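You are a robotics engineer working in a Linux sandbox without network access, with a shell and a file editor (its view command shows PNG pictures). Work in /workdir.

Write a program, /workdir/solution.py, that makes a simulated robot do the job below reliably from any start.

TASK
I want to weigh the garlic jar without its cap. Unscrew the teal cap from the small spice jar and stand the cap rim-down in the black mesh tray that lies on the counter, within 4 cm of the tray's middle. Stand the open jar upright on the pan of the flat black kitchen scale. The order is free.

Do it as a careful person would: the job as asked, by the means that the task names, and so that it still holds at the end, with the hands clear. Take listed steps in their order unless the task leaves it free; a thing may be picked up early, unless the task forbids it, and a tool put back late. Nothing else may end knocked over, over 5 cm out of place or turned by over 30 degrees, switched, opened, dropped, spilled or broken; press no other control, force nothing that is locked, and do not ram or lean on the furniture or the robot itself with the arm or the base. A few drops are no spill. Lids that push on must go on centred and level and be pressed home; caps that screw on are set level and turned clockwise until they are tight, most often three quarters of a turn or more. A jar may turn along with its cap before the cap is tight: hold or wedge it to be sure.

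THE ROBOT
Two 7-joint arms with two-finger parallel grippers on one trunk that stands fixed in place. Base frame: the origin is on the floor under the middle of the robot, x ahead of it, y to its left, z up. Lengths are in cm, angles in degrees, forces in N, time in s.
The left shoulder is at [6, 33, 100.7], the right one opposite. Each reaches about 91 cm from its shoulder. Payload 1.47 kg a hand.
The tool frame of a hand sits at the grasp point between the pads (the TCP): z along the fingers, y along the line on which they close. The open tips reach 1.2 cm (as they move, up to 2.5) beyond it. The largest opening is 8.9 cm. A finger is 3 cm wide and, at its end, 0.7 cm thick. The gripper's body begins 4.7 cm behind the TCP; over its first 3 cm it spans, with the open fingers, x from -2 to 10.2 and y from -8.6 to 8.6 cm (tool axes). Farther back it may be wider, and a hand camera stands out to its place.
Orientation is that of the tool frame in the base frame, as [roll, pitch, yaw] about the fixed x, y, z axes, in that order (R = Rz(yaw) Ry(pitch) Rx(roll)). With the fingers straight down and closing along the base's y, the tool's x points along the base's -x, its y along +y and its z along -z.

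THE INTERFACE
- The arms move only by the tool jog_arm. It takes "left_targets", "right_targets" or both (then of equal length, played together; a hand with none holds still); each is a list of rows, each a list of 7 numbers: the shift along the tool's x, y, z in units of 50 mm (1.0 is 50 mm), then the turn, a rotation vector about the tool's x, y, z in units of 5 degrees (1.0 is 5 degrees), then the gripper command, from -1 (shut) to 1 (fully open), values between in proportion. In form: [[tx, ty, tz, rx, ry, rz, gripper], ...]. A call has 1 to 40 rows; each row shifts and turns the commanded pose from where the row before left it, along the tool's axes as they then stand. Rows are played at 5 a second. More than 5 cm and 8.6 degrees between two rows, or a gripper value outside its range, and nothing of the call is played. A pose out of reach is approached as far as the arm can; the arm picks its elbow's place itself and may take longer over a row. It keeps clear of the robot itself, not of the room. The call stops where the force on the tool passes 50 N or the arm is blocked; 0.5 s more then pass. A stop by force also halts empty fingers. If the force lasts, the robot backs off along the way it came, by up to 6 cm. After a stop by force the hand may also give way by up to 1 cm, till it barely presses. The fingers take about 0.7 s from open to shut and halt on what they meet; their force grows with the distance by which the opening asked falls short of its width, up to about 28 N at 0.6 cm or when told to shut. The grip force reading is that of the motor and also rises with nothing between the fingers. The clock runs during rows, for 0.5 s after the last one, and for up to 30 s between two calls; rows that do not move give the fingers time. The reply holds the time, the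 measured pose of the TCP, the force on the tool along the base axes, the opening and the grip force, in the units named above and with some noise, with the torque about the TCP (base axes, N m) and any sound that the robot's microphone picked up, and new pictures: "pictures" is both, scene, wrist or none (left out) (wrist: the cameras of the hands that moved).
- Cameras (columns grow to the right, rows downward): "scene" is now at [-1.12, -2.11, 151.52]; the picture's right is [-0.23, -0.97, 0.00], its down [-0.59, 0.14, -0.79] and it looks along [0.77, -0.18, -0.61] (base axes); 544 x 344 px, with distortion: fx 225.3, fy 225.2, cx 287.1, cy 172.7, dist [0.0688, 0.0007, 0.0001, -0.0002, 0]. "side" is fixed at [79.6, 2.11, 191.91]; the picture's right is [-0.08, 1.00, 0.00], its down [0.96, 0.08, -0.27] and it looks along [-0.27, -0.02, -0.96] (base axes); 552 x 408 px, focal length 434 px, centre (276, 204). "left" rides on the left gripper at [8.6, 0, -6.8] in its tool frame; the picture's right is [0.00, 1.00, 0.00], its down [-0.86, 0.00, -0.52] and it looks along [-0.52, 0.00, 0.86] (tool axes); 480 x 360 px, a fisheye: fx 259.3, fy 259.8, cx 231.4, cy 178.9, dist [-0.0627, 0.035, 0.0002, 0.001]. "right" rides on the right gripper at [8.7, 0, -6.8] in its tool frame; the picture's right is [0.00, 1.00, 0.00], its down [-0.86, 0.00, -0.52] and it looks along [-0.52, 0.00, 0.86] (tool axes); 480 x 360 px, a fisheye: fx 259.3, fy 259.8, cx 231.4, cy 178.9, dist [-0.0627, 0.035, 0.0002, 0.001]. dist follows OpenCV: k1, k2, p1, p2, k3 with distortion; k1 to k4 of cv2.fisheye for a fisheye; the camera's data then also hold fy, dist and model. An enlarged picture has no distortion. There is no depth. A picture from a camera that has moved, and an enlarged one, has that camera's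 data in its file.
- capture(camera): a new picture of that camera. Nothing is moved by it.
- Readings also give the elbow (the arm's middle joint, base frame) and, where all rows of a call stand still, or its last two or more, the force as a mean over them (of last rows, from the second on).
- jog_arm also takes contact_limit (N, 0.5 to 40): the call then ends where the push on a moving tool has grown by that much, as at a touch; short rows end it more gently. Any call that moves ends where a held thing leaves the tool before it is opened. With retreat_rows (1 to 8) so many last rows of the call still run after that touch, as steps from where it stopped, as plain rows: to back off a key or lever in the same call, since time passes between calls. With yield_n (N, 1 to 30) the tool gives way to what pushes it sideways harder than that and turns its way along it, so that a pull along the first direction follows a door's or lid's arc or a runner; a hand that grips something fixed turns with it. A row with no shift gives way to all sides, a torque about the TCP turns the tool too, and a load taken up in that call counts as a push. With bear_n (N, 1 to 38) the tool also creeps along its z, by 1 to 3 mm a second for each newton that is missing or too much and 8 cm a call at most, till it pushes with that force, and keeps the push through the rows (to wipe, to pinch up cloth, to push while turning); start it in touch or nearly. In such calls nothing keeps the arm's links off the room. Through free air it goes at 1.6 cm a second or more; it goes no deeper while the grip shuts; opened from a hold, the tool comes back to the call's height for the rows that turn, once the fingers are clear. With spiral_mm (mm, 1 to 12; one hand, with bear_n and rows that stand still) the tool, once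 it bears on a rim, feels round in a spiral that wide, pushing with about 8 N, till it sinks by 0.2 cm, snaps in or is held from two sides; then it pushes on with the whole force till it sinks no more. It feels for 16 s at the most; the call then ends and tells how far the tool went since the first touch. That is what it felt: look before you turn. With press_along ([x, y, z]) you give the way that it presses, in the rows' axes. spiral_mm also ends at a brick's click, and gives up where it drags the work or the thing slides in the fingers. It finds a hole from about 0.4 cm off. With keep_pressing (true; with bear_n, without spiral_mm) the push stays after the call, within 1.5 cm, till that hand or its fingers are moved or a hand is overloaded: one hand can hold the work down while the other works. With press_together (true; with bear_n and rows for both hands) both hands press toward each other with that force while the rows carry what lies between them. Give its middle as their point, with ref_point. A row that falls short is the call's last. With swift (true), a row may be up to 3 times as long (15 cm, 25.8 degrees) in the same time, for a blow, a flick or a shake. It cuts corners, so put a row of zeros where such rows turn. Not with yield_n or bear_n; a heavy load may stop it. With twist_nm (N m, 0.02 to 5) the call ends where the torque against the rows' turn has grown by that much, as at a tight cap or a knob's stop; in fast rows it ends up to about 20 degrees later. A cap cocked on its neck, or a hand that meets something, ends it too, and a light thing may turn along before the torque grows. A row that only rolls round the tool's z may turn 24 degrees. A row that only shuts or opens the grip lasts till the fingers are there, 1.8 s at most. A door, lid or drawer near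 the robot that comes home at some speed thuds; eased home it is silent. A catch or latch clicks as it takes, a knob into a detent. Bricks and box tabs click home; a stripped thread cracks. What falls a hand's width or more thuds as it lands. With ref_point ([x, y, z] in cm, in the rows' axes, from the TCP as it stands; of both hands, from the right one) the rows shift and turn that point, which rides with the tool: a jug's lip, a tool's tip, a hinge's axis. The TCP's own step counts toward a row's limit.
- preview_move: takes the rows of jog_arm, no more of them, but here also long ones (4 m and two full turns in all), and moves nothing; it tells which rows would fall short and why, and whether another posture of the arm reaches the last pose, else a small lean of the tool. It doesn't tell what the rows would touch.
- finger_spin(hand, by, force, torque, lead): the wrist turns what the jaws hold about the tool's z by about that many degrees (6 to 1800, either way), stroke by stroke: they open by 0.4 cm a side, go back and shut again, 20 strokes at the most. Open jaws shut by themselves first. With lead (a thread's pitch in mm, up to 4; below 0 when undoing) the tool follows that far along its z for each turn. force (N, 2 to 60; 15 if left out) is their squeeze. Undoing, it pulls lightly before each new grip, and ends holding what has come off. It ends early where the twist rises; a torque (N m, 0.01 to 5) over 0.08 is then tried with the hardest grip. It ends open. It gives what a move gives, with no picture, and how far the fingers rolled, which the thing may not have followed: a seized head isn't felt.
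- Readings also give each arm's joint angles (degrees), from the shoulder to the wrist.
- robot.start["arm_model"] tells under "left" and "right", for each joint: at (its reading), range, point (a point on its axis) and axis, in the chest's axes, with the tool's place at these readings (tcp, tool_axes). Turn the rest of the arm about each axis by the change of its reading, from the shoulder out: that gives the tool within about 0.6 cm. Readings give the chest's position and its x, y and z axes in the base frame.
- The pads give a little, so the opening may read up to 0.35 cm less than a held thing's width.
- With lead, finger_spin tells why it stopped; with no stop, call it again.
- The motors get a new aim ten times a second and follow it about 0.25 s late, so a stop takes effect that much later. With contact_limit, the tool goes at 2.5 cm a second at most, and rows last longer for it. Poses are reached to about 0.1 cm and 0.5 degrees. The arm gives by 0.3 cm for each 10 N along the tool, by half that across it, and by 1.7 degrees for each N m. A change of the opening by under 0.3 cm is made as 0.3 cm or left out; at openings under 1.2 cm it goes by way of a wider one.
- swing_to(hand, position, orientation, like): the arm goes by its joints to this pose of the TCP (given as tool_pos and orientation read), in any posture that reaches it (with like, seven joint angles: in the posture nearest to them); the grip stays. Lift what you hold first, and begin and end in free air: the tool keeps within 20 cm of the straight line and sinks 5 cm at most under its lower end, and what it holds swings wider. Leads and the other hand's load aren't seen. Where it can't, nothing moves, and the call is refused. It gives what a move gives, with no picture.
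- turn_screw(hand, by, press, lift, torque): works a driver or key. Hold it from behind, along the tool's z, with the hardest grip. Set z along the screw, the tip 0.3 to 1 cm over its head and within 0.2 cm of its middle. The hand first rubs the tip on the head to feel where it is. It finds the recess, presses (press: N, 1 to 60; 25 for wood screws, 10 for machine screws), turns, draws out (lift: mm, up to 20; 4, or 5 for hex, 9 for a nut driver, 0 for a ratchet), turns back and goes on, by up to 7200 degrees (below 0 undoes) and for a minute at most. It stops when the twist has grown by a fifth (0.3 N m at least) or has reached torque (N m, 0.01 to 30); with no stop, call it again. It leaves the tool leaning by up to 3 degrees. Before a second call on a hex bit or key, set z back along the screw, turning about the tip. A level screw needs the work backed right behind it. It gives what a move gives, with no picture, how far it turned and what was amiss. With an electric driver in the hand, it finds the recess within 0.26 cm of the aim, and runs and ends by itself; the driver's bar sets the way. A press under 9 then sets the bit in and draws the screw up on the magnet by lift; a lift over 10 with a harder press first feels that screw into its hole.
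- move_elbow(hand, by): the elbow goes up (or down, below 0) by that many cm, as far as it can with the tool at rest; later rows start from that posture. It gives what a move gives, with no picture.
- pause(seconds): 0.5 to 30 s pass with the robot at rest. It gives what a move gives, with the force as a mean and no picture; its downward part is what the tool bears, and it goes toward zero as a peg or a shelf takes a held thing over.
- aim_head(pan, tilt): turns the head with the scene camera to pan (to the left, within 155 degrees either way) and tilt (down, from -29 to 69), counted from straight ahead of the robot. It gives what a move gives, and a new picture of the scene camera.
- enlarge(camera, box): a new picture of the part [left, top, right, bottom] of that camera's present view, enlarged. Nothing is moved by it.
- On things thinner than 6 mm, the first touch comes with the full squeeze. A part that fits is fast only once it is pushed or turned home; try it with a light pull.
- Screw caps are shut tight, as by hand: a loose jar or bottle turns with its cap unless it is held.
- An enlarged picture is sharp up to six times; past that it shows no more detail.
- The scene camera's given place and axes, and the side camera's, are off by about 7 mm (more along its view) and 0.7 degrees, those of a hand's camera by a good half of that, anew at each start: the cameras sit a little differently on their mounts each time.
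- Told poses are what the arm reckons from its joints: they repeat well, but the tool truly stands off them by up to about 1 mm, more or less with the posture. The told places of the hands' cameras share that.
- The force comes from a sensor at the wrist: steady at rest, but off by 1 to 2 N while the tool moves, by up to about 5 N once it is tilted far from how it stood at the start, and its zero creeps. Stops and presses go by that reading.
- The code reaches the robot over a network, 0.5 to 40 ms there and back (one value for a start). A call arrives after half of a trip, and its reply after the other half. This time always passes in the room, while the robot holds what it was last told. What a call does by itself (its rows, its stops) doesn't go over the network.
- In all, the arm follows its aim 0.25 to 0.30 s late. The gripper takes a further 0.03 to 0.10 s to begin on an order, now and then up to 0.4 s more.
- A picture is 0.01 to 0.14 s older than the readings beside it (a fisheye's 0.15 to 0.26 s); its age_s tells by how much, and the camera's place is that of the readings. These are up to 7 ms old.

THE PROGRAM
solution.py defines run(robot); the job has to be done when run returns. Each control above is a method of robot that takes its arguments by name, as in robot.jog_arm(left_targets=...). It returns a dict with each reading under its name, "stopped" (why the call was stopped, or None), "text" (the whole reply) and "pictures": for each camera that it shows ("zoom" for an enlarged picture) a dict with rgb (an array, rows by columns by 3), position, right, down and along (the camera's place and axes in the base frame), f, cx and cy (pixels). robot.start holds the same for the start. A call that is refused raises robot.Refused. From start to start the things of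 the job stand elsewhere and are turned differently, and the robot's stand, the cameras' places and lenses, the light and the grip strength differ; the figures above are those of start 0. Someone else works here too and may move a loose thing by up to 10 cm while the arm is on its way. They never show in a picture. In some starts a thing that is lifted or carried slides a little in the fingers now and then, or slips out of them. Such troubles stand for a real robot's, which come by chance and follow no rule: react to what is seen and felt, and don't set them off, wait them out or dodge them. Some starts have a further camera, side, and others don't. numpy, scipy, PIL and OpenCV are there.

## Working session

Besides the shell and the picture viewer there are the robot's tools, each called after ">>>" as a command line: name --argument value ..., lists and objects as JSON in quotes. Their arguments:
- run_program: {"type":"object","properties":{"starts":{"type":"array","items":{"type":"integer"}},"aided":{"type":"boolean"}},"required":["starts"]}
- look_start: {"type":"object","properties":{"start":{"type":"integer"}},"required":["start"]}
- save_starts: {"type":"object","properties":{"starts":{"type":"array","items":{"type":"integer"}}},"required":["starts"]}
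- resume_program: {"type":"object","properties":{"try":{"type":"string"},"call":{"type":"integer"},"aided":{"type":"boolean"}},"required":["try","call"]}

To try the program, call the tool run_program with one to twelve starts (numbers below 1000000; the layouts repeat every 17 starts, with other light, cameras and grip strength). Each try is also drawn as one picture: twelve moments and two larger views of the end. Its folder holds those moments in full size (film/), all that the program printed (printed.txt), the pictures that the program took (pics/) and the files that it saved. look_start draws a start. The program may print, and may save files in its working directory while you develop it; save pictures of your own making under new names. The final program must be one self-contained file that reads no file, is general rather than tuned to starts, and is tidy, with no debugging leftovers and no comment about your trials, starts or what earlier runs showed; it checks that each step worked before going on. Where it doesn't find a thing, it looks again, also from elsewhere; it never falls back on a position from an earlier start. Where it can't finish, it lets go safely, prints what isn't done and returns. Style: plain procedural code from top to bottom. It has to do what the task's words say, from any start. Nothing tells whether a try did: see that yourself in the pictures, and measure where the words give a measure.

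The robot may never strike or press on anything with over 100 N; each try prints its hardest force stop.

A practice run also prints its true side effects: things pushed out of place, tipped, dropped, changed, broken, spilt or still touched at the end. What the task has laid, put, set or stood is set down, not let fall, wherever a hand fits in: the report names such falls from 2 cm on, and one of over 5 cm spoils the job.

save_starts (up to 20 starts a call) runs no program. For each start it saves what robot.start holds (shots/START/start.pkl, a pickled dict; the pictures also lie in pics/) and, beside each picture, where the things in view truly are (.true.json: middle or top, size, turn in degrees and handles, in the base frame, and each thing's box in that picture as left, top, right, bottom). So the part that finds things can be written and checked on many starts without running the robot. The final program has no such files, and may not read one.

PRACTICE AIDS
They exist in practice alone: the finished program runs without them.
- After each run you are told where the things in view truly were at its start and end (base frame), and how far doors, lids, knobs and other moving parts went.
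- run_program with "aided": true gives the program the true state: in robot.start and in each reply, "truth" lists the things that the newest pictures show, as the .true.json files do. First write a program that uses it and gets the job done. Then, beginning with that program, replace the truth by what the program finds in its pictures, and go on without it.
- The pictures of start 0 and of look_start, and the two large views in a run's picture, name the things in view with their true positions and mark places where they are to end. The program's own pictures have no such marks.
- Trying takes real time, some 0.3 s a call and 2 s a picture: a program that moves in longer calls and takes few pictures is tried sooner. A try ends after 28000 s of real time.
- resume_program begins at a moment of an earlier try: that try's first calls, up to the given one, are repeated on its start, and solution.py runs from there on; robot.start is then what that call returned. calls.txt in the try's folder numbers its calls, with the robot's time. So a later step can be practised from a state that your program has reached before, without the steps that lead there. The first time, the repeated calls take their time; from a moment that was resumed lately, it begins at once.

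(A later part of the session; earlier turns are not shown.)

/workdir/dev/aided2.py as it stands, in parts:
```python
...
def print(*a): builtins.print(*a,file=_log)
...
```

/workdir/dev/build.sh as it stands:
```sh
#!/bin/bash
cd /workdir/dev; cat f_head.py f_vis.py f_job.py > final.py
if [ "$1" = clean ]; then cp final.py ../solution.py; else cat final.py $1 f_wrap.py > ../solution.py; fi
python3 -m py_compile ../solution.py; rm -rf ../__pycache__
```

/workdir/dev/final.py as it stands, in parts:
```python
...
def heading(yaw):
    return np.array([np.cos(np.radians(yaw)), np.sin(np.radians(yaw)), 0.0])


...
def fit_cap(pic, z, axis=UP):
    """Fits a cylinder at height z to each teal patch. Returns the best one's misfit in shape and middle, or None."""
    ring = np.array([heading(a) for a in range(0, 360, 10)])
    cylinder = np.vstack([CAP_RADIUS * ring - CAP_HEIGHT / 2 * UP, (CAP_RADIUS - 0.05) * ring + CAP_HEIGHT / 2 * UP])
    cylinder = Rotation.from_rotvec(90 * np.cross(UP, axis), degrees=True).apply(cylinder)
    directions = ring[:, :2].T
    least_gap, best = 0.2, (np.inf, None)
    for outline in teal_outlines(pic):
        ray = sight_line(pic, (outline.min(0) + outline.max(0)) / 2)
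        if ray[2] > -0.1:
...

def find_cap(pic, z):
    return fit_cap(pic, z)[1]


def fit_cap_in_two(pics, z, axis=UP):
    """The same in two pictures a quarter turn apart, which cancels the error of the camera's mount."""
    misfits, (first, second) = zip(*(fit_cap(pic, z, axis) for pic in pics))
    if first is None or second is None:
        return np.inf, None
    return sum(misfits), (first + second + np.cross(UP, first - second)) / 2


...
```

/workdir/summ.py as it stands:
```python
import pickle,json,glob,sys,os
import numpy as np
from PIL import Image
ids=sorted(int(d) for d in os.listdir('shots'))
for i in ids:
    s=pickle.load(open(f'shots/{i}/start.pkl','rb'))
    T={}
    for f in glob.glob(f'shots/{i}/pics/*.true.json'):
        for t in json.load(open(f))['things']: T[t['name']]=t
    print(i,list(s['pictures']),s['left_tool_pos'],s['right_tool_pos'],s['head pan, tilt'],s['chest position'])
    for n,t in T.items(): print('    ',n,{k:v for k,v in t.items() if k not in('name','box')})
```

>>> run_program --starts '[3,103,106,109,211,50006]' --aided true

```text
start 3: the program ran to its end; ended at 195 s after 110 calls; force stops 0; side effects: none; picture: runs/021_start3/film.png
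truly, at the start (base frame, cm): spice jar middle [64.4, 28.9, 96.0], turned -124.0 degrees; lid middle [64.4, 28.9, 100.4], turned -124.0 degrees; bottom drying tray top [60.0, -23.0, 91.5], turned -90.0 degrees; kitchen scale pan top [80.8, 10.0, 92.8], turned -90.0 degrees; bottom drying tray middle [60.0, -23.3, 91.6], turned -90.0 degrees
truly, at the end (base frame, cm): spice jar middle [81.7, 10.2, 97.8], turned -145.0 degrees; lid middle [59.9, -23.5, 92.4], turned 124.0 degrees; bottom drying tray top [60.0, -23.0, 91.5], turned -90.0 degrees; kitchen scale pan top [80.8, 10.0, 92.8], turned -90.0 degrees; bottom drying tray middle [60.0, -23.3, 91.6], turned -90.0 degrees; jar sealer adapter middle [88.0, -13.0, 93.6], turned -90.0 degrees; lid lifter middle [75.0, -48.3, 91.9], turned 25.0 degrees; kitchen scale tare button middle [70.4, 4.5, 92.9], slid to -0.0 (shut 0.0, open 0.2); empty quart jar middle [88.5, -50.0, 99.6], turned -110.0 degrees; top right unit drawer middle [60.7, -45.5, 78.1], slid to 0.0 (shut 0.0, open 47.5); empty pint jar middle [74.0, -60.0, 97.1], turned -80.0 degrees; kitchen scale middle [79.0, 10.0, 91.9], turned -90.0 degrees
truly, parts that move: kitchen scale tare button slides from 0 (shut) to 2 (open) mm: -0 at the start, -0 to -0 on the way, -0 at the end; sealer lid turns from 0 (shut) to 100 (open) degrees: -0 at the start, -0 to -0 on the way, -0 at the end; top right unit drawer slides from 0 (shut) to 475 (open) mm: 0 at the start, 0 to 0 on the way, 0 at the end; second right unit drawer slides from 0 (shut) to 475 (open) mm: 0 at the start, 0 to 0 on the way, 0 at the end; sealer lock lever turns from 0 (shut) to 75 (open) degrees: 0 at the start, 0 to 0 on the way, 0 at the end; vacuum button slides from 0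 (shut) to 2 (open) mm: -0 at the start, -0 to -0 on the way, -0 at the end; seal button slides from 0 (shut) to 2 (open) mm: -0 at the start, -0 to -0 on the way, -0 at the end; stop button slides from 0 (shut) to 2 (open) mm: -0 at the start, -0 to -0 on the way, -0 at the end
Done: the cap stands in the tray and the open jar on the scale.

start 103: the program ran to its end; ended at 192 s after 108 calls; force stops 0; side effects: none; picture: runs/021_start103/film.png
truly, at the start (base frame, cm): spice jar middle [62.2, 24.7, 96.0], turned -27.0 degrees; lid middle [62.2, 24.7, 100.4], turned -27.0 degrees; bottom drying tray top [60.0, -18.0, 91.5], turned -90.0 degrees; kitchen scale pan top [80.8, 15.0, 92.8], turned -90.0 degrees; bottom drying tray middle [60.0, -18.3, 91.6], turned -90.0 degrees
truly, at the end (base frame, cm): spice jar middle [79.2, 16.8, 97.8], turned -26.0 degrees; lid middle [60.3, -18.5, 92.4], turned -118.0 degrees; bottom drying tray top [60.0, -18.0, 91.5], turned -90.0 degrees; kitchen scale pan top [80.8, 15.0, 92.8], turned -90.0 degrees; bottom drying tray middle [60.0, -18.3, 91.6], turned -90.0 degrees; jar sealer adapter middle [88.0, -8.0, 93.6], turned -90.0 degrees; lid lifter middle [74.9, -43.3, 91.9], turned 25.0 degrees; kitchen scale tare button middle [70.4, 9.5, 92.9], slid to -0.0 (shut 0.0, open 0.2); empty quart jar middle [88.5, -45.0, 99.6], turned -110.0 degrees; top right unit drawer middle [60.7, -40.5, 78.1], slid to 0.0 (shut 0.0, open 47.5); empty pint jar middle [74.0, -55.0, 97.1], turned -80.0 degrees; kitchen scale middle [79.0, 15.0, 91.9], turned -90.0 degrees
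truly, parts that move: kitchen scale tare button slides from 0 (shut) to 2 (open) mm: -0 at the start, -0 to -0 on the way, -0 at the end; sealer lid turns from 0 (shut) to 100 (open) degrees: -0 at the start, -0 to -0 on the way, -0 at the end; top right unit drawer slides from 0 (shut) to 475 (open) mm: 0 at the start, 0 to 0 on the way, 0 at the end; second right unit drawer slides from 0 (shut) to 475 (open) mm: 0 at the start, 0 to 0 on the way, 0 at the end; sealer lock lever turns from 0 (shut) to 75 (open) degrees: 0 at the start, 0 to 0 on the way, 0 at the end; seal button slides from 0 (shut) to 2 (open) mm: -0 at the start, -0 to -0 on the way, -0 at the end; vacuum button slides from 0 (shut) to 2 (open) mm: -0 at the start, -0 to -0 on the way, -0 at the end; stop button slides from 0 (shut) to 2 (open) mm: -0 at the start, -0 to -0 on the way, -0 at the end
Done: the cap stands in the tray and the open jar on the scale.

start 106: the program ran to its end; ended at 194 s after 112 calls; force stops 0; side effects: none; picture: runs/021_start106/film.png
truly, at the start (base frame, cm): spice jar middle [50.8, 35.4, 96.0], turned 22.0 degrees; lid middle [50.8, 35.4, 100.4], turned 22.0 degrees; bottom drying tray top [60.0, -18.0, 91.5], turned -90.0 degrees; kitchen scale pan top [80.8, 15.0, 92.8], turned -90.0 degrees; bottom drying tray middle [60.0, -18.3, 91.6], turned -90.0 degrees; kitchen scale tare button middle [70.4, 9.5, 92.9], slid to -0.0 (shut 0.0, open 0.2)
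truly, at the end (base frame, cm): spice jar middle [81.0, 16.4, 97.8], turned 6.0 degrees; lid middle [60.1, -19.0, 92.4], turned -94.0 degrees; bottom drying tray top [60.0, -18.0, 91.5], turned -90.0 degrees; kitchen scale pan top [80.8, 15.0, 92.8], turned -90.0 degrees; bottom drying tray middle [60.0, -18.3, 91.6], turned -90.0 degrees; lid lifter middle [74.9, -43.3, 91.9], turned 25.0 degrees; jar sealer adapter middle [88.0, -8.0, 93.6], turned -90.0 degrees; kitchen scale tare button middle [70.4, 9.5, 92.9], slid to -0.0 (shut 0.0, open 0.2); empty quart jar middle [88.5, -45.0, 99.6], turned -110.0 degrees; top right unit drawer middle [60.7, -40.5, 78.1], slid to 0.0 (shut 0.0, open 47.5); empty pint jar middle [74.0, -55.0, 97.1], turned -80.0 degrees
truly, parts that move: kitchen scale tare button slides from 0 (shut) to 2 (open) mm: -0 at the start, -0 to -0 on the way, -0 at the end; top right unit drawer slides from 0 (shut) to 475 (open) mm: 0 at the start, 0 to 0 on the way, 0 at the end; second right unit drawer slides from 0 (shut) to 475 (open) mm: 0 at the start, 0 to 0 on the way, 0 at the end; dial turns from 0 (shut) to 355 (open) degrees: 0 at the start, 0 to 0 on the way, 0 at the end; sealer lock lever turns from 0 (shut) to 75 (open) degrees: 0 at the start, 0 to 0 on the way, 0 at the end; sealer lid turns from 0 (shut) to 100 (open) degrees: -0 at the start, -0 to -0 on the way, -0 at the end; seal button slides from 0 (shut) to 2 (open) mm: -0 at the start, -0 to -0 on the way, -0 at the end; stop button slides from 0 (shut) to 2 (open) mm: -0 at the start, -0 to -0 on the way, -0 at the end
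Done: the cap stands in the tray and the open jar on the scale.

start 109: the program ran to its end; ended at 190 s after 107 calls; force stops 0; side effects: none; picture: runs/021_start109/film.png
truly, at the start (base frame, cm): spice jar middle [50.0, 31.8, 96.0], turned 53.0 degrees; lid middle [50.0, 31.8, 100.4], turned 53.0 degrees; bottom drying tray top [51.3, -22.2, 91.5], turned -94.0 degrees; kitchen scale pan top [75.8, 10.0, 92.8], turned -90.0 degrees; bottom drying tray middle [51.3, -22.5, 91.6], turned -94.0 degrees; kitchen scale tare button middle [65.4, 4.5, 92.9], slid to -0.0 (shut 0.0, open 0.2)
truly, at the end (base frame, cm): spice jar middle [75.0, 10.8, 97.8], turned 53.0 degrees; lid middle [52.3, -22.8, 92.4], turned -51.0 degrees; bottom drying tray top [51.3, -22.2, 91.5], turned -94.0 degrees; kitchen scale pan top [75.8, 10.0, 92.8], turned -90.0 degrees; bottom drying tray middle [51.3, -22.5, 91.6], turned -94.0 degrees; kitchen scale tare button middle [65.4, 4.5, 92.9], slid to -0.0 (shut 0.0, open 0.2); lid lifter middle [69.9, -48.3, 91.9], turned 25.0 degrees; jar sealer adapter middle [83.0, -13.0, 93.6], turned -90.0 degrees; top right unit drawer middle [55.7, -45.5, 78.1], slid to 0.0 (shut 0.0, open 47.5); grey hose plug middle [74.6, 24.9, 91.6], turned 61.0 degrees; empty quart jar middle [83.5, -50.0, 99.6], turned -110.0 degrees; empty pint jar middle [69.0, -60.0, 97.1], turned -80.0 degrees
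truly, parts that move: kitchen scale tare button slides from 0 (shut) to 2 (open) mm: -0 at the start, -0 to -0 on the way, -0 at the end; top right unit drawer slides from 0 (shut) to 475 (open) mm: 0 at the start, 0 to 0 on the way, 0 at the end; second right unit drawer slides from 0 (shut) to 475 (open) mm: 0 at the start, 0 to 0 on the way, 0 at the end; sealer lock lever turns from 0 (shut) to 75 (open) degrees: 0 at the start, 0 to 0 on the way, 0 at the end; sealer lid turns from 0 (shut) to 100 (open) degrees: -0 at the start, -0 to -0 on the way, -0 at the end; vacuum button slides from 0 (shut) to 2 (open) mm: -0 at the start, -0 to -0 on the way, -0 at the end; seal button slides from 0 (shut) to 2 (open) mm: -0 at the start, -0 to -0 on the way, -0 at the end; stop button slides from 0 (shut) to 2 (open) mm: -0 at the start, -0 to -0 on the way, -0 at the end
Done: the cap stands in the tray and the open jar on the scale.

start 211: the program ran to its end; ended at 195 s after 113 calls; force stops 0; side effects: none; picture: runs/021_start211/film.png
truly, at the start (base frame, cm): spice jar middle [50.0, 31.8, 96.0], turned 53.0 degrees; lid middle [50.0, 31.8, 100.4], turned 53.0 degrees; bottom drying tray top [51.3, -22.2, 91.5], turned -94.0 degrees; kitchen scale pan top [75.8, 10.0, 92.8], turned -90.0 degrees; kitchen scale tare button middle [65.4, 4.5, 92.9], slid to -0.0 (shut 0.0, open 0.2); bottom drying tray middle [51.3, -22.5, 91.6], turned -94.0 degrees; kitchen scale middle [74.0, 10.0, 91.9], turned -90.0 degrees
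truly, at the end (base frame, cm): spice jar middle [76.0, 11.0, 97.8], turned 63.0 degrees; lid middle [51.7, -23.3, 92.4], turned -39.0 degrees; bottom drying tray top [51.3, -22.2, 91.5], turned -94.0 degrees; kitchen scale pan top [75.8, 10.0, 92.8], turned -90.0 degrees; bottom drying tray middle [51.3, -22.5, 91.6], turned -94.0 degrees; kitchen scale tare button middle [65.4, 4.5, 92.9], slid to -0.0 (shut 0.0, open 0.2); lid lifter middle [69.9, -48.3, 91.9], turned 25.0 degrees; jar sealer adapter middle [83.0, -13.0, 93.6], turned -90.0 degrees; top right unit drawer middle [55.7, -45.5, 78.1], slid to 0.0 (shut 0.0, open 47.5); grey hose plug middle [74.6, 24.9, 91.6], turned 61.0 degrees; empty pint jar middle [69.0, -60.0, 97.1], turned -80.0 degrees; empty quart jar middle [83.5, -50.0, 99.6], turned -110.0 degrees
truly, parts that move: kitchen scale tare button slides from 0 (shut) to 2 (open) mm: -0 at the start, -0 to -0 on the way, -0 at the end; top right unit drawer slides from 0 (shut) to 475 (open) mm: 0 at the start, 0 to 0 on the way, 0 at the end; second right unit drawer slides from 0 (shut) to 475 (open) mm: 0 at the start, 0 to 0 on the way, 0 at the end; sealer lock lever turns from 0 (shut) to 75 (open) degrees: 0 at the start, 0 to 0 on the way, 0 at the end; sealer lid turns from 0 (shut) to 100 (open) degrees: -0 at the start, -0 to -0 on the way, -0 at the end; seal button slides from 0 (shut) to 2 (open) mm: -0 at the start, -0 to -0 on the way, -0 at the end; vacuum button slides from 0 (shut) to 2 (open) mm: -0 at the start, -0 to -0 on the way, -0 at the end; stop button slides from 0 (shut) to 2 (open) mm: -0 at the start, -0 to -0 on the way, -0 at the end
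Done: the cap stands in the tray and the open jar on the scale.

start 50006: the program ran to its end; ended at 178 s after 101 calls; force stops 0; side effects: none; picture: runs/021_start50006/film.png
truly, at the start (base frame, cm): spice jar middle [36.7, 12.8, 96.0], turned 158.0 degrees; lid middle [36.7, 12.8, 100.4], turned 158.0 degrees; bottom drying tray top [55.0, -18.0, 91.5], turned -90.0 degrees; kitchen scale pan top [75.8, 15.0, 92.8], turned -90.0 degrees; bottom drying tray middle [55.0, -18.3, 91.6], turned -90.0 degrees; kitchen scale tare button middle [65.4, 9.5, 92.9], slid to -0.0 (shut 0.0, open 0.2)
truly, at the end (base frame, cm): spice jar middle [76.9, 15.4, 97.8], turned -167.0 degrees; lid middle [54.3, -19.1, 92.4], turned 95.0 degrees; bottom drying tray top [55.0, -18.0, 91.5], turned -90.0 degrees; kitchen scale pan top [75.8, 15.0, 92.8], turned -90.0 degrees; bottom drying tray middle [55.0, -18.3, 91.6], turned -90.0 degrees; lid lifter middle [69.9, -43.3, 91.9], turned 25.0 degrees; kitchen scale tare button middle [65.4, 9.5, 92.9], slid to -0.0 (shut 0.0, open 0.2); jar sealer adapter middle [83.0, -8.0, 93.6], turned -90.0 degrees; empty quart jar middle [83.5, -45.0, 99.6], turned -110.0 degrees; top right unit drawer middle [55.7, -40.5, 78.1], slid to 0.0 (shut 0.0, open 47.5); grey hose plug middle [74.6, 29.9, 91.6], turned 61.0 degrees; empty pint jar middle [69.0, -55.0, 97.1], turned -80.0 degrees
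truly, parts that move: kitchen scale tare button slides from 0 (shut) to 2 (open) mm: -0 at the start, -0 to -0 on the way, -0 at the end; top right unit drawer slides from 0 (shut) to 475 (open) mm: 0 at the start, 0 to 0 on the way, 0 at the end; second right unit drawer slides from 0 (shut) to 475 (open) mm: 0 at the start, 0 to 0 on the way, 0 at the end; sealer lock lever turns from 0 (shut) to 75 (open) degrees: 0 at the start, 0 to 0 on the way, 0 at the end; sealer lid turns from 0 (shut) to 100 (open) degrees: -0 at the start, -0 to -0 on the way, -0 at the end; seal button slides from 0 (shut) to 2 (open) mm: -0 at the start, -0 to -0 on the way, -0 at the end; vacuum button slides from 0 (shut) to 2 (open) mm: -0 at the start, -0 to -0 on the way, -0 at the end; stop button slides from 0 (shut) to 2 (open) mm: -0 at the start, -0 to -0 on the way, -0 at the end
Done: the cap stands in the tray and the open jar on the scale.
```

```bash
cd /workdir/dev; python3 summ.py 021; cat > t_drop.py <<'E'
import sys,glob,re
for d in sorted(glob.glob('/workdir/runs/'+sys.argv[1]+'_*')):
    L=open(d+'/log.txt').read().splitlines(); out=[]; jar=None; cur=None
    for l in L:
        m=re.match(r'\s+TRUE jar (\[.*?\]) (\S+)',l)
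        if m: jar=eval(m[1]); tilt=m[2]
        m=re.match(r'(\d+) [\d.]+ (\S+) L (\[.*?\]) w ([\d.]+)',l)
        if m: cur=(m[1],m[2],eval(m[3]),m[4])
        if l.startswith('    sight_slide') and jar:
            p=cur[2]; out.append(f'{cur[0]}:d{p[2]-jar[2]+5:.1f}/r{((p[0]-jar[0])**2+(p[1]-jar[1])**2)**.5:.1f}/t{tilt}'+('' if float(l.split()[1])==0 else ' SEEN '+l.split()[1])+('' if float(cur[3])>4.1 else ' w'+cur[3]))
    print(d[14:],' '.join(out))
E
python3 t_drop.py 021
```

```text
3 approaches 1 takes 1 strokes 4 caps 1 |  | Done
103 approaches 1 takes 1 strokes 4 caps 1 | 25:carry_jar L width 4.16->3.84 at [58.6, 15.1, 100.7]; 82:carry_jar L width 4.12->3.23 at [64.6, 3.7, 101.3] | Done
106 approaches 1 takes 1 strokes 4 caps 1 | 80:carry_jar L width 4.11->3.35 at [54.9, -4.4, 101.4]; slide 1.2 | Done
109 approaches 1 takes 1 strokes 4 caps 1 |  | Done
211 approaches 1 takes 1 strokes 4 caps 1 | slide 0.8 | Done
50006 approaches 1 takes 1 strokes 4 caps 1 |  | Done
021_start103 19:d6.0/r0.3/t0 22:d6.0/r0.1/t0 27:d9.6/r0.3/t0 w3.84 30:d9.6/r0.2/t0 w3.84 33:d9.7/r0.3/t0 w3.84 36:d9.6/r0.2/t0 w3.84 73:d5.9/r0.4/t0 76:d5.9/r0.1/t0 79:d5.9/r0.1/t0 84:d10.3/r1.0/t0 w3.23 87:d10.3/r1.0/t0 w3.23 90:d10.3/r1.0/t0 w3.23
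021_start106 19:d5.9/r0.5/t0 22:d5.9/r0.2/t0 25:d5.9/r0.2/t0 28:d5.9/r0.2/t0 31:d5.9/r0.2/t0 34:d5.9/r0.3/t0 37:d5.9/r0.2/t1 74:d5.9/r0.4/t0 77:d5.9/r0.3/t0 82:d9.9/r0.8/t1 w3.35 85:d9.9/r0.8/t0 w3.35 88:d9.9/r0.7/t0 w3.35 91:d10.1/r0.6/t1 SEEN 1.2 w3.25 94:d10.1/r0.8/t1 w3.25
021_start109 19:d5.9/r0.1/t0 22:d6.0/r0.0/t1 25:d6.0/r0.1/t0 28:d5.9/r0.0/t0 31:d5.9/r0.1/t0 34:d5.9/r0.1/t1 37:d5.9/r0.1/t0 74:d5.9/r0.2/t0 77:d5.9/r0.1/t0 80:d5.9/r0.1/t0 83:d5.9/r0.1/t0 86:d6.0/r0.1/t0 89:d6.0/r0.1/t0
021_start211 19:d5.9/r0.4/t0 22:d5.9/r0.3/t0 25:d5.9/r0.3/t0 28:d5.9/r0.2/t0 31:d5.9/r0.2/t0 34:d6.0/r0.2/t0 37:d5.9/r0.2/t1 74:d5.9/r0.4/t1 77:d5.9/r0.3/t0 80:d5.9/r0.3/t1 83:d6.2/r0.1/t1 SEEN 0.8 86:d6.2/r0.2/t2 89:d6.2/r0.3/t2 92:d6.2/r0.2/t1 95:d6.2/r0.2/t1
021_start3 19:d5.9/r1.1/t0 22:d5.9/r1.1/t0 25:d5.9/r1.0/t0 28:d5.8/r1.1/t0 31:d5.9/r1.0/t0 34:d5.9/r1.0/t0 37:d5.9/r1.1/t0 77:d5.9/r1.0/t0 80:d5.9/r1.2/t0 83:d5.9/r1.3/t0 86:d6.0/r1.1/t0 89:d5.8/r1.1/t1 92:d5.9/r1.1/t0
021_start50006 19:d5.9/r0.7/t0 22:d6.0/r0.7/t0 25:d5.9/r0.7/t1 28:d6.0/r0.7/t0 31:d6.0/r0.7/t0 68:d5.9/r0.6/t0 71:d5.8/r0.6/t0 74:d5.9/r0.7/t0 77:d5.9/r0.5/t0 80:d5.9/r0.6/t0 83:d5.9/r0.5/t0
```

```bash
cd /workdir/dev; cat > x_moved.py <<'E'

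_sj=search_jar; _sb=search_box; _carry=carry_jar; _done=set(); _A=[0]
def search_jar(robot,state,near):
    f=_sj(robot,state,near)
    if near is None:
        print('offset dir',_A[0]); f=f+9*heading(_A[0]+100)
    return f
def search_box(robot,state,name,first):
    _sb(robot,state,name,first)
    if name not in _done:
        _done.add(name)
        if name=='tray': _A[0]=int(robot.start['left_tool_pos'][0]*1000)%360
        state[name]=state[name]+9*heading(_A[0]+(0 if name=='tray' else 200))+[0,0,12]
def carry_jar(robot,state,foot,box):
    if 'c'+box not in _done:
        _done.add('c'+box); return foot,False
    return _carry(robot,state,foot,box)
E
./build.sh x_moved.py
```

```text
(no output)
```

>>> run_program --starts '[106,3,16,50005,50008,12]' --aided true

```text
start 106: the program ran to its end; ended at 236 s after 138 calls; force stops 0; side effects: none; picture: runs/022_start106/film.png
truly, at the start (base frame, cm): spice jar middle [50.8, 35.4, 96.0], turned 22.0 degrees; lid middle [50.8, 35.4, 100.4], turned 22.0 degrees; bottom drying tray top [60.0, -18.0, 91.5], turned -90.0 degrees; kitchen scale pan top [80.8, 15.0, 92.8], turned -90.0 degrees; bottom drying tray middle [60.0, -18.3, 91.6], turned -90.0 degrees; kitchen scale tare button middle [70.4, 9.5, 92.9], slid to -0.0 (shut 0.0, open 0.2)
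truly, at the end (base frame, cm): spice jar middle [80.6, 15.6, 97.8], turned 5.0 degrees; lid middle [60.0, -19.1, 92.4], turned -89.0 degrees; bottom drying tray top [60.0, -18.0, 91.5], turned -90.0 degrees; kitchen scale pan top [80.8, 15.0, 92.8], turned -90.0 degrees; bottom drying tray middle [60.0, -18.3, 91.6], turned -90.0 degrees; lid lifter middle [74.9, -43.3, 91.9], turned 25.0 degrees; jar sealer adapter middle [88.0, -8.0, 93.6], turned -90.0 degrees; kitchen scale tare button middle [70.4, 9.5, 92.9], slid to -0.0 (shut 0.0, open 0.2); empty quart jar middle [88.5, -45.0, 99.6], turned -110.0 degrees; top right unit drawer middle [60.7, -40.5, 78.1], slid to 0.0 (shut 0.0, open 47.5); empty pint jar middle [74.0, -55.0, 97.1], turned -80.0 degrees
truly, parts that move: kitchen scale tare button slides from 0 (shut) to 2 (open) mm: -0 at the start, -0 to -0 on the way, -0 at the end; top right unit drawer slides from 0 (shut) to 475 (open) mm: 0 at the start, 0 to 0 on the way, 0 at the end; second right unit drawer slides from 0 (shut) to 475 (open) mm: 0 at the start, 0 to 0 on the way, 0 at the end; dial turns from 0 (shut) to 355 (open) degrees: 0 at the start, 0 to 0 on the way, 0 at the end; sealer lock lever turns from 0 (shut) to 75 (open) degrees: 0 at the start, 0 to 0 on the way, 0 at the end; sealer lid turns from 0 (shut) to 100 (open) degrees: -0 at the start, -0 to -0 on the way, -0 at the end; seal button slides from 0 (shut) to 2 (open) mm: -0 at the start, -0 to -0 on the way, -0 at the end; vacuum button slides from 0 (shut) to 2 (open) mm: -0 at the start, -0 to -0 on the way, -0 at the end
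offset dir 60
Done: the cap stands in the tray and the open jar on the scale.

start 3: the program ran to its end; ended at 239 s after 142 calls; force stops 0; side effects: none; picture: runs/022_start3/film.png
truly, at the start (base frame, cm): spice jar middle [64.4, 28.9, 96.0], turned -124.0 degrees; lid middle [64.4, 28.9, 100.4], turned -124.0 degrees; bottom drying tray top [60.0, -23.0, 91.5], turned -90.0 degrees; kitchen scale pan top [80.8, 10.0, 92.8], turned -90.0 degrees; bottom drying tray middle [60.0, -23.3, 91.6], turned -90.0 degrees
truly, at the end (base frame, cm): spice jar middle [81.3, 10.3, 97.8], turned -139.0 degrees; lid middle [59.8, -23.0, 92.4], turned 134.0 degrees; bottom drying tray top [60.0, -23.0, 91.5], turned -90.0 degrees; kitchen scale pan top [80.8, 10.0, 92.8], turned -90.0 degrees; bottom drying tray middle [60.0, -23.3, 91.6], turned -90.0 degrees; kitchen scale tare button middle [70.4, 4.5, 92.9], slid to -0.0 (shut 0.0, open 0.2); jar sealer adapter middle [88.0, -13.0, 93.6], turned -90.0 degrees; lid lifter middle [75.0, -48.3, 91.9], turned 25.0 degrees; empty quart jar middle [88.5, -50.0, 99.6], turned -110.0 degrees; top right unit drawer middle [60.7, -45.5, 78.1], slid to 0.0 (shut 0.0, open 47.5); empty pint jar middle [74.0, -60.0, 97.1], turned -80.0 degrees; kitchen scale middle [79.0, 10.0, 91.9], turned -90.0 degrees
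truly, parts that move: kitchen scale tare button slides from 0 (shut) to 2 (open) mm: -0 at the start, -0 to -0 on the way, -0 at the end; sealer lid turns from 0 (shut) to 100 (open) degrees: -0 at the start, -0 to -0 on the way, -0 at the end; top right unit drawer slides from 0 (shut) to 475 (open) mm: 0 at the start, 0 to 0 on the way, 0 at the end; second right unit drawer slides from 0 (shut) to 475 (open) mm: 0 at the start, 0 to 0 on the way, 0 at the end; sealer lock lever turns from 0 (shut) to 75 (open) degrees: 0 at the start, 0 to 0 on the way, 0 at the end; vacuum button slides from 0 (shut) to 2 (open) mm: -0 at the start, -0 to -0 on the way, -0 at the end; seal button slides from 0 (shut) to 2 (open) mm: -0 at the start, -0 to -0 on the way, -0 at the end; stop button slides from 0 (shut) to 2 (open) mm: -0 at the start, -0 to -0 on the way, -0 at the end
offset dir 160
Done: the cap stands in the tray and the open jar on the scale.

start 16: the program ran to its end; ended at 235 s after 138 calls; force stops 0; side effects: none; picture: runs/022_start16/film.png
truly, at the start (base frame, cm): spice jar middle [58.3, 26.9, 96.0], turned 76.0 degrees; lid middle [58.3, 26.9, 100.4], turned 76.0 degrees; bottom drying tray top [60.0, -28.0, 91.5], turned -90.0 degrees; kitchen scale pan top [80.8, 5.0, 92.8], turned -90.0 degrees; bottom drying tray middle [60.0, -28.3, 91.6], turned -90.0 degrees; kitchen scale tare button middle [70.4, -0.5, 92.9], slid to -0.0 (shut 0.0, open 0.2)
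truly, at the end (base frame, cm): spice jar middle [80.7, 5.6, 97.8], turned 61.0 degrees; lid middle [59.9, -28.3, 92.4], turned -31.0 degrees; bottom drying tray top [60.0, -28.0, 91.5], turned -90.0 degrees; kitchen scale pan top [80.8, 5.0, 92.8], turned -90.0 degrees; bottom drying tray middle [60.0, -28.3, 91.6], turned -90.0 degrees; kitchen scale tare button middle [70.4, -0.5, 92.9], slid to -0.0 (shut 0.0, open 0.2); jar sealer adapter middle [88.0, -18.0, 93.6], turned -90.0 degrees; lid lifter middle [74.9, -53.3, 91.9], turned 25.0 degrees; empty quart jar middle [88.5, -55.0, 99.6], turned -110.0 degrees; top right unit drawer middle [60.7, -50.5, 78.1], slid to 0.0 (shut 0.0, open 47.5); empty pint jar middle [74.0, -65.0, 97.1], turned -80.0 degrees; kitchen scale middle [79.0, 5.0, 91.9], turned -90.0 degrees
truly, parts that move: kitchen scale tare button slides from 0 (shut) to 2 (open) mm: -0 at the start, -0 to -0 on the way, -0 at the end; dial turns from 0 (shut) to 355 (open) degrees: 0 at the start, 0 to 0 on the way, 0 at the end; top right unit drawer slides from 0 (shut) to 475 (open) mm: 0 at the start, 0 to 0 on the way, 0 at the end; second right unit drawer slides from 0 (shut) to 475 (open) mm: 0 at the start, 0 to 0 on the way, 0 at the end; sealer lock lever turns from 0 (shut) to 75 (open) degrees: 0 at the start, 0 to 0 on the way, 0 at the end; sealer lid turns from 0 (shut) to 100 (open) degrees: -0 at the start, -0 to -0 on the way, -0 at the end; seal button slides from 0 (shut) to 2 (open) mm: -0 at the start, -0 to -0 on the way, -0 at the end; vacuum button slides from 0 (shut) to 2 (open) mm: -0 at the start, -0 to -0 on the way, -0 at the end
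offset dir 320
Done: the cap stands in the tray and the open jar on the scale.

start 50005: the program ran to its end; ended at 233 s after 140 calls; force stops 0; side effects: none; picture: runs/022_start50005/film.png
truly, at the start (base frame, cm): spice jar middle [44.1, 20.0, 96.0], turned -148.0 degrees; lid middle [44.1, 20.0, 100.4], turned -148.0 degrees; bottom drying tray top [55.0, -33.0, 91.5], turned -90.0 degrees; kitchen scale pan top [75.8, 0.0, 92.8], turned -90.0 degrees; bottom drying tray middle [55.0, -33.3, 91.6], turned -90.0 degrees
truly, at the end (base frame, cm): spice jar middle [76.0, 0.4, 97.8], turned -133.0 degrees; lid middle [55.3, -33.3, 92.4], turned 127.0 degrees; bottom drying tray top [55.0, -33.0, 91.5], turned -90.0 degrees; kitchen scale pan top [75.8, 0.0, 92.8], turned -90.0 degrees; bottom drying tray middle [55.0, -33.3, 91.6], turned -90.0 degrees; jar sealer adapter middle [83.0, -23.0, 93.6], turned -90.0 degrees; kitchen scale tare button middle [65.4, -5.5, 92.9], slid to -0.0 (shut 0.0, open 0.2); lid lifter middle [69.9, -58.3, 91.9], turned 25.0 degrees; empty quart jar middle [83.5, -60.0, 99.6], turned -110.0 degrees; top right unit drawer middle [55.7, -55.5, 78.1], slid to 0.0 (shut 0.0, open 47.5); empty pint jar middle [69.0, -70.0, 97.1], turned -80.0 degrees; kitchen scale middle [74.0, 0.0, 91.9], turned -90.0 degrees; screw band middle [78.5, 37.2, 91.9], turned -90.0 degrees
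truly, parts that move: kitchen scale tare button slides from 0 (shut) to 2 (open) mm: -0 at the start, -0 to -0 on the way, -0 at the end; top right unit drawer slides from 0 (shut) to 475 (open) mm: 0 at the start, 0 to 0 on the way, 0 at the end; second right unit drawer slides from 0 (shut) to 475 (open) mm: 0 at the start, 0 to 0 on the way, 0 at the end; sealer lock lever turns from 0 (shut) to 75 (open) degrees: 0 at the start, 0 to 0 on the way, 0 at the end; sealer lid turns from 0 (shut) to 100 (open) degrees: -0 at the start, -0 to -0 on the way, -0 at the end; vacuum button slides from 0 (shut) to 2 (open) mm: -0 at the start, -0 to -0 on the way, -0 at the end; seal button slides from 0 (shut) to 2 (open) mm: -0 at the start, -0 to -0 on the way, -0 at the end; stop button slides from 0 (shut) to 2 (open) mm: -0 at the start, -0 to -0 on the way, -0 at the end
offset dir 240
Done: the cap stands in the tray and the open jar on the scale.

start 50008: the program ran to its end; ended at 224 s after 132 calls; force stops 0; side effects: none; picture: runs/022_start50008/film.png
truly, at the start (base frame, cm): spice jar middle [28.2, 6.0, 96.0], turned -173.0 degrees; lid middle [28.2, 6.0, 100.4], turned -173.0 degrees; bottom drying tray top [45.0, -23.0, 91.5], turned -90.0 degrees; kitchen scale pan top [65.8, 10.0, 92.8], turned -90.0 degrees; bottom drying tray middle [45.0, -23.3, 91.6], turned -90.0 degrees; kitchen scale tare button middle [55.4, 4.5, 92.9], slid to -0.0 (shut 0.0, open 0.2); jar sealer adapter middle [73.0, -13.0, 93.6], turned -90.0 degrees; kitchen scale middle [64.0, 10.0, 91.9], turned -90.0 degrees; grey hose plug middle [64.6, 24.9, 91.6], turned 61.0 degrees
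truly, at the end (base frame, cm): spice jar middle [66.5, 9.4, 97.8], turned -121.0 degrees; lid middle [44.5, -23.2, 92.4], turned 133.0 degrees; bottom drying tray top [45.0, -23.0, 91.5], turned -90.0 degrees; kitchen scale pan top [65.8, 10.0, 92.8], turned -90.0 degrees; bottom drying tray middle [45.0, -23.3, 91.6], turned -90.0 degrees; kitchen scale tare button middle [55.4, 4.5, 92.9], slid to -0.0 (shut 0.0, open 0.2); jar sealer adapter middle [73.0, -13.0, 93.6], turned -90.0 degrees; lid lifter middle [59.9, -48.3, 91.9], turned 25.0 degrees; grey hose plug middle [64.6, 24.9, 91.6], turned 61.0 degrees; screw band middle [68.6, 47.2, 91.9], turned -90.0 degrees; flat jar lid middle [68.6, 47.2, 91.2], turned 70.0 degrees; clear hose middle [79.0, 36.5, 96.6]; empty quart jar middle [73.5, -50.0, 99.6], turned -110.0 degrees; top right unit drawer middle [45.7, -45.5, 78.1], slid to 0.0 (shut 0.0, open 47.5); empty pint jar middle [59.0, -60.0, 97.1], turned -80.0 degrees; kitchen scale middle [64.0, 10.0, 91.9], turned -90.0 degrees
truly, parts that move: kitchen scale tare button slides from 0 (shut) to 2 (open) mm: -0 at the start, -0 to -0 on the way, -0 at the end; dial turns from 0 (shut) to 355 (open) degrees: 0 at the start, 0 to 0 on the way, 0 at the end; top right unit drawer slides from 0 (shut) to 475 (open) mm: 0 at the start, 0 to 0 on the way, 0 at the end; second right unit drawer slides from 0 (shut) to 475 (open) mm: 0 at the start, 0 to 0 on the way, 0 at the end; sealer lock lever turns from 0 (shut) to 75 (open) degrees: 0 at the start, 0 to 0 on the way, 0 at the end; sealer lid turns from 0 (shut) to 100 (open) degrees: -0 at the start, -0 to -0 on the way, -0 at the end; stop button slides from 0 (shut) to 2 (open) mm: -0 at the start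, -0 to -0 on the way, -0 at the end; seal button slides from 0 (shut) to 2 (open) mm: -0 at the start, -0 to -0 on the way, -0 at the end
offset dir 350
Done: the cap stands in the tray and the open jar on the scale.

start 12: the program ran to its end; ended at 218 s after 132 calls; force stops 0; side effects: none; picture: runs/022_start12/film.png
truly, at the start (base frame, cm): spice jar middle [49.4, 3.4, 96.0], turned -75.0 degrees; lid middle [49.4, 3.4, 100.4], turned -75.0 degrees; bottom drying tray top [54.8, -21.8, 91.5], turned 85.0 degrees; kitchen scale pan top [80.8, 10.0, 92.8], turned -90.0 degrees; bottom drying tray middle [54.8, -21.6, 91.6], turned 85.0 degrees; kitchen scale tare button middle [70.4, 4.5, 92.9], slid to -0.0 (shut 0.0, open 0.2)
truly, at the end (base frame, cm): spice jar middle [81.1, 10.7, 97.8], turned -57.0 degrees; lid middle [55.6, -21.9, 92.4], turned -153.0 degrees; bottom drying tray top [54.8, -21.8, 91.5], turned 85.0 degrees; kitchen scale pan top [80.8, 10.0, 92.8], turned -90.0 degrees; bottom drying tray middle [54.8, -21.6, 91.6], turned 85.0 degrees; kitchen scale tare button middle [70.4, 4.5, 92.9], slid to -0.0 (shut 0.0, open 0.2); jar sealer adapter middle [88.0, -13.0, 93.6], turned -90.0 degrees; lid lifter middle [74.9, -48.3, 91.9], turned 25.0 degrees; top right unit drawer middle [60.7, -45.5, 78.1], slid to 0.0 (shut 0.0, open 47.5)
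truly, parts that move: kitchen scale tare button slides from 0 (shut) to 2 (open) mm: -0 at the start, -0 to -0 on the way, -0 at the end; top right unit drawer slides from 0 (shut) to 475 (open) mm: 0 at the start, 0 to 0 on the way, 0 at the end; second right unit drawer slides from 0 (shut) to 475 (open) mm: 0 at the start, 0 to 0 on the way, 0 at the end; sealer lock lever turns from 0 (shut) to 75 (open) degrees: 0 at the start, 0 to 0 on the way, 0 at the end; sealer lid turns from 0 (shut) to 100 (open) degrees: -0 at the start, -0 to -0 on the way, -0 at the end; seal button slides from 0 (shut) to 2 (open) mm: -0 at the start, -0 to -0 on the way, -0 at the end; vacuum button slides from 0 (shut) to 2 (open) mm: -0 at the start, -0 to -0 on the way, -0 at the end; stop button slides from 0 (shut) to 2 (open) mm: -0 at the start, -0 to -0 on the way, -0 at the end
offset dir 300
Done: the cap stands in the tray and the open jar on the scale.
```

```bash
cd /workdir/dev; python3 summ.py 022 | cut -c1-260; python3 - <<'E'
s=open('f_vis.py').read()
s=s.replace('''    """The same in two pictures a quarter turn apart, which cancels the error of the camera's mount."""''','''    """Like fit_cap, in two pictures a quarter turn apart, which cancels the error of the camera's mount."""''')
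s=s.replace('''def find_cap(pic, z):
    return''','''def find_cap(pic, z):
    """Middle of the level cap, which is at height z, or None."""
    return''')
s=s.replace('''Returns the best one's misfit in shape and middle, or None."""''','''Returns the best one's shape misfit and its middle or None."""''')
open('f_vis.py','w').write(s)
E
./build.sh clean; awk 'length>120{print FILENAME": "FNR}' final.py; python3 - <<'E'
import ast,re
s=open('/workdir/solution.py').read(); t=ast.parse(s)
names=[n.name for n in t.body if isinstance(n,(ast.FunctionDef,ast.ClassDef))]
for n in t.body:
    if isinstance(n,ast.Assign):
        names+=[x.id for x in ast.walk(n.targets[0]) if isinstance(x,ast.Name)]
print('used once:',[n for n in names if len(re.findall(r'\b'+n+r'\b',s))<2])
for f in t.body:
    if isinstance(f,ast.FunctionDef):
        st={x.id for x in ast.walk(f) if isinstance(x,ast.Name) and isinstance(x.ctx,ast.Store)}|{a.arg for a in f.args.args}
        ld={x.id for x in ast.walk(f) if isinstance(x,ast.Name) and isinstance(x.ctx,ast.Load)}
        if st-ld-{'_'}: print(f.name,'unused',st-ld-{'_'})
print(len(s.splitlines()),'lines; open( :', 'open(' in s.replace('_open(',''), '; truth:', 'truth' in s)
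E
sed -n '/^def take_jar/,/^def stand_jar_on_scale/p;/^def lay_cap_flat/,/^def turn_cap/p;/^def see_to_cap/,/^def let_go/p' final.py
```

```text
3 approaches 4 takes 3 strokes 4 caps 1 |  | offset dir 160
Done
12 approaches 4 takes 3 strokes 4 caps 1 |  | offset dir 300
Done
16 approaches 4 takes 3 strokes 4 caps 1 |  | offset dir 320
Done
106 approaches 4 takes 3 strokes 4 caps 1 |  | offset dir 60
Done
50005 approaches 4 takes 3 strokes 4 caps 1 | 42:carry_jar L width 4.23->3.89 at [44.2, 10.2, 100.7]; slide 0.5 | offset dir 240
Done
50008 approaches 4 takes 3 strokes 4 caps 1 |  | offset dir 350
Done
used once: ['run']
749 lines; open( : False ; truth: False
def take_jar(robot, state, foot):
    """Closes in on the jar by stages, looking at each since it may be moved, and grips it. Returns its foot."""
    for swerve in (0, 0, 0, -12, 12, 0):
        yaw = left_yaw(foot) + swerve
        axes = hand_axes(yaw, CARRY_TILT)
        travel(robot, state, "left", jar_grip_place(foot, yaw, 10.2) + 12 * UP, axes)
        arrived = True
        for back, tolerance in ((10.2, 3.5), (5.7, 2.5), (1.2, 1.5), (None, 1.5)):
            seen = sight_jar(hand_view(robot, "left"), state, foot)
            if not arrived or seen is None or apart(seen, foot) > tolerance:
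                break
            foot = seen
            if back is not None:
                arrived = move(robot, state, "left", jar_grip_place(foot, yaw, back), axes, step=1.5, contact_limit=6)
            elif close_on_jar(robot, state, foot, CARRY_TILT, CARRY_BACK, OPEN):
                return foot
        raise_left_hand(robot, state)
        foot = search_jar(robot, state, foot) if seen is None else seen
    raise Unfinished("the jar could not be gripped")


def carry_jar(robot, state, foot, box):
    """Carries the held jar low, leg by leg, to the tray's corner or the scale's pan and lowers it there.

    Returns where its foot then is, and whether it stands there still held.
    """
    origin = foot
    drop = tcp(state, "left")[2] - foot[2]
    width = state["left_grip_width"]
    _, pattern = sight_slide(robot, held_foot(state, drop), None)
    carry_z = CARRY_Z[box]
    for _ in range(25):
        follow_box(robot, state, box)
        goal = tray_corner(state) if box == "tray" else pan_middle(state["scale"])
        if apart(foot, goal) < 1.0:
            touched = lower(robot, state, "left", goal[2] + drop)
            foot = held_foot(state, drop)
            if touched or not holds_something(state, "left"):
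                return at_height(foot, goal[2]), touched
            search_box(robot, state, box, "right")  # it met nothing: the box has moved, or the jar hangs less low
            drop = max(drop - 1.5, JAR_GRIP_HEIGHT)
        share = 0.0 if foot[2] < carry_z - 0.5 else min(1.0, 10 / apart(foot, goal))
        aim = at_height(foot + share * (goal - foot), carry_z)
        yaw = left_yaw(aim)
        place = aim + drop * UP - CARRY_BACK * heading(yaw)
        arrived = move(robot, state, "left", place, hand_axes(yaw, CARRY_TILT), SHUT, step=1.0, contact_limit=5)
        foot = held_foot(state, drop)
        slipped = state["left_grip_width"] < width - 0.15
        if not holds_something(state, "left") or (slipped and apart(foot, origin) < 1.5):
            return foot, False
        if slipped:  # it may have come down on an edge, so it is carried on by its top
            width, slide, pattern = state["left_grip_width"], foot[2] - floor_under(state, foot), None
        else:
            slide, pattern = sight_slide(robot, foot, pattern)
        drop = min(drop + slide, CAP_ON_JAR + CAP_HEIGHT / 2)
        foot = held_foot(state, drop)
        if not arrived and slide == 0:
            carry_z = min(carry_z + 1.0, CARRY_Z[box] + 3)
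    raise Unfinished(f"the jar could not be carried to the {box}")


def stand_jar_in_tray(robot, state):
    """Fetches the jar and leaves it standing in the tray's corner, held by the left hand. Returns its foot."""
    foot = search_jar(robot, state, None)
    overlook(robot, state, "tray")
    for _ in range(5):
        foot = take_jar(robot, state, foot)
        foot, stands = carry_jar(robot, state, foot, "tray")
        if stands:
            set_grip(robot, state, "left", AJAR)
            seen = sight_jar(hand_view(robot, "left"), state, foot)
            between_fingers = seen is not None and apart(seen, foot) < 2.5
            if between_fingers and close_on_jar(robot, state, seen, HOLD_TILT, HOLD_BACK, AJAR):
                return seen
        raise_left_hand(robot, state)
        foot = search_jar(robot, state, foot)
    raise Unfinished("the jar could not be stood in the tray")


def stand_jar_on_scale(robot, state, foot):
def lay_cap_flat(robot, state, cap, axis):
    """Nudges the cap, which stands on its edge, near its top with the shut fingertips, so that it tips over."""
    yaw = RIGHT_YAW + (bearing([0, 0], axis) - RIGHT_YAW + 45) % 90 - 45
    before = cap - 4 * axis + 3.4 * UP
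    travel(robot, state, "right", before + 4 * UP, hand_axes(yaw, 90), SHUT)
    if move(robot, state, "right", before, grip=SHUT, step=0.5, contact_limit=4):
        move(robot, state, "right", before + 5 * axis, grip=SHUT, step=0.4, contact_limit=4)
    travel(robot, state, "right", at_height(tcp(state, "right"), 110), grip=SHUT)


def turn_cap_over(robot, state, cap):
def see_to_cap(robot, state, stands):
    """Sees that the cap was set down, rim-down, near the tray's middle; if not, takes it up and sets it right."""
    place, yaw, tilt = PARKED["left"]
    travel(robot, state, "left", np.array(place), hand_axes(yaw, tilt))
    for _ in range(8):
        overlook(robot, state, "tray")
        if not follow_box(robot, state, "tray"):
            search_box(robot, state, "tray", "scene")
        cap = search_loose_cap(robot, state)
        travel(robot, state, "right", at_height(cap, 112), hand_axes(RIGHT_YAW, 90))
        cap, axis = loose_cap_pose(views_from_above(robot, state, cap, RIGHT_YAW), floor_under(state, cap))
        if cap is None:
            continue
        centred = apart(cap, state["tray"]) < 2.2
        if axis[2] == 0:
            lay_cap_flat(robot, state, cap, axis)
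            stands = False
        elif centred and axis[2] < 0:
            turn_cap_over(robot, state, cap)
        elif centred and stands:
            travel(robot, state, "right", at_height(cap, 115))
            return
        else:
            travel(robot, state, "right", cap + 5 * UP, hand_axes(RIGHT_YAW, 90), AJAR)
            move(robot, state, "right", cap + CAP_GRIP_HEIGHT * UP, grip=AJAR, step=0.5, contact_limit=4)
            set_grip(robot, state, "right", SHUT)
            move(robot, state, "right", tcp(state, "right") + 2.5 * UP, grip=SHUT, step=0.5)
            stands = set_cap_down(robot, state, RIGHT_YAW)
    raise Unfinished("the cap could not be stood in the tray's middle")


def let_go(robot, state):
```

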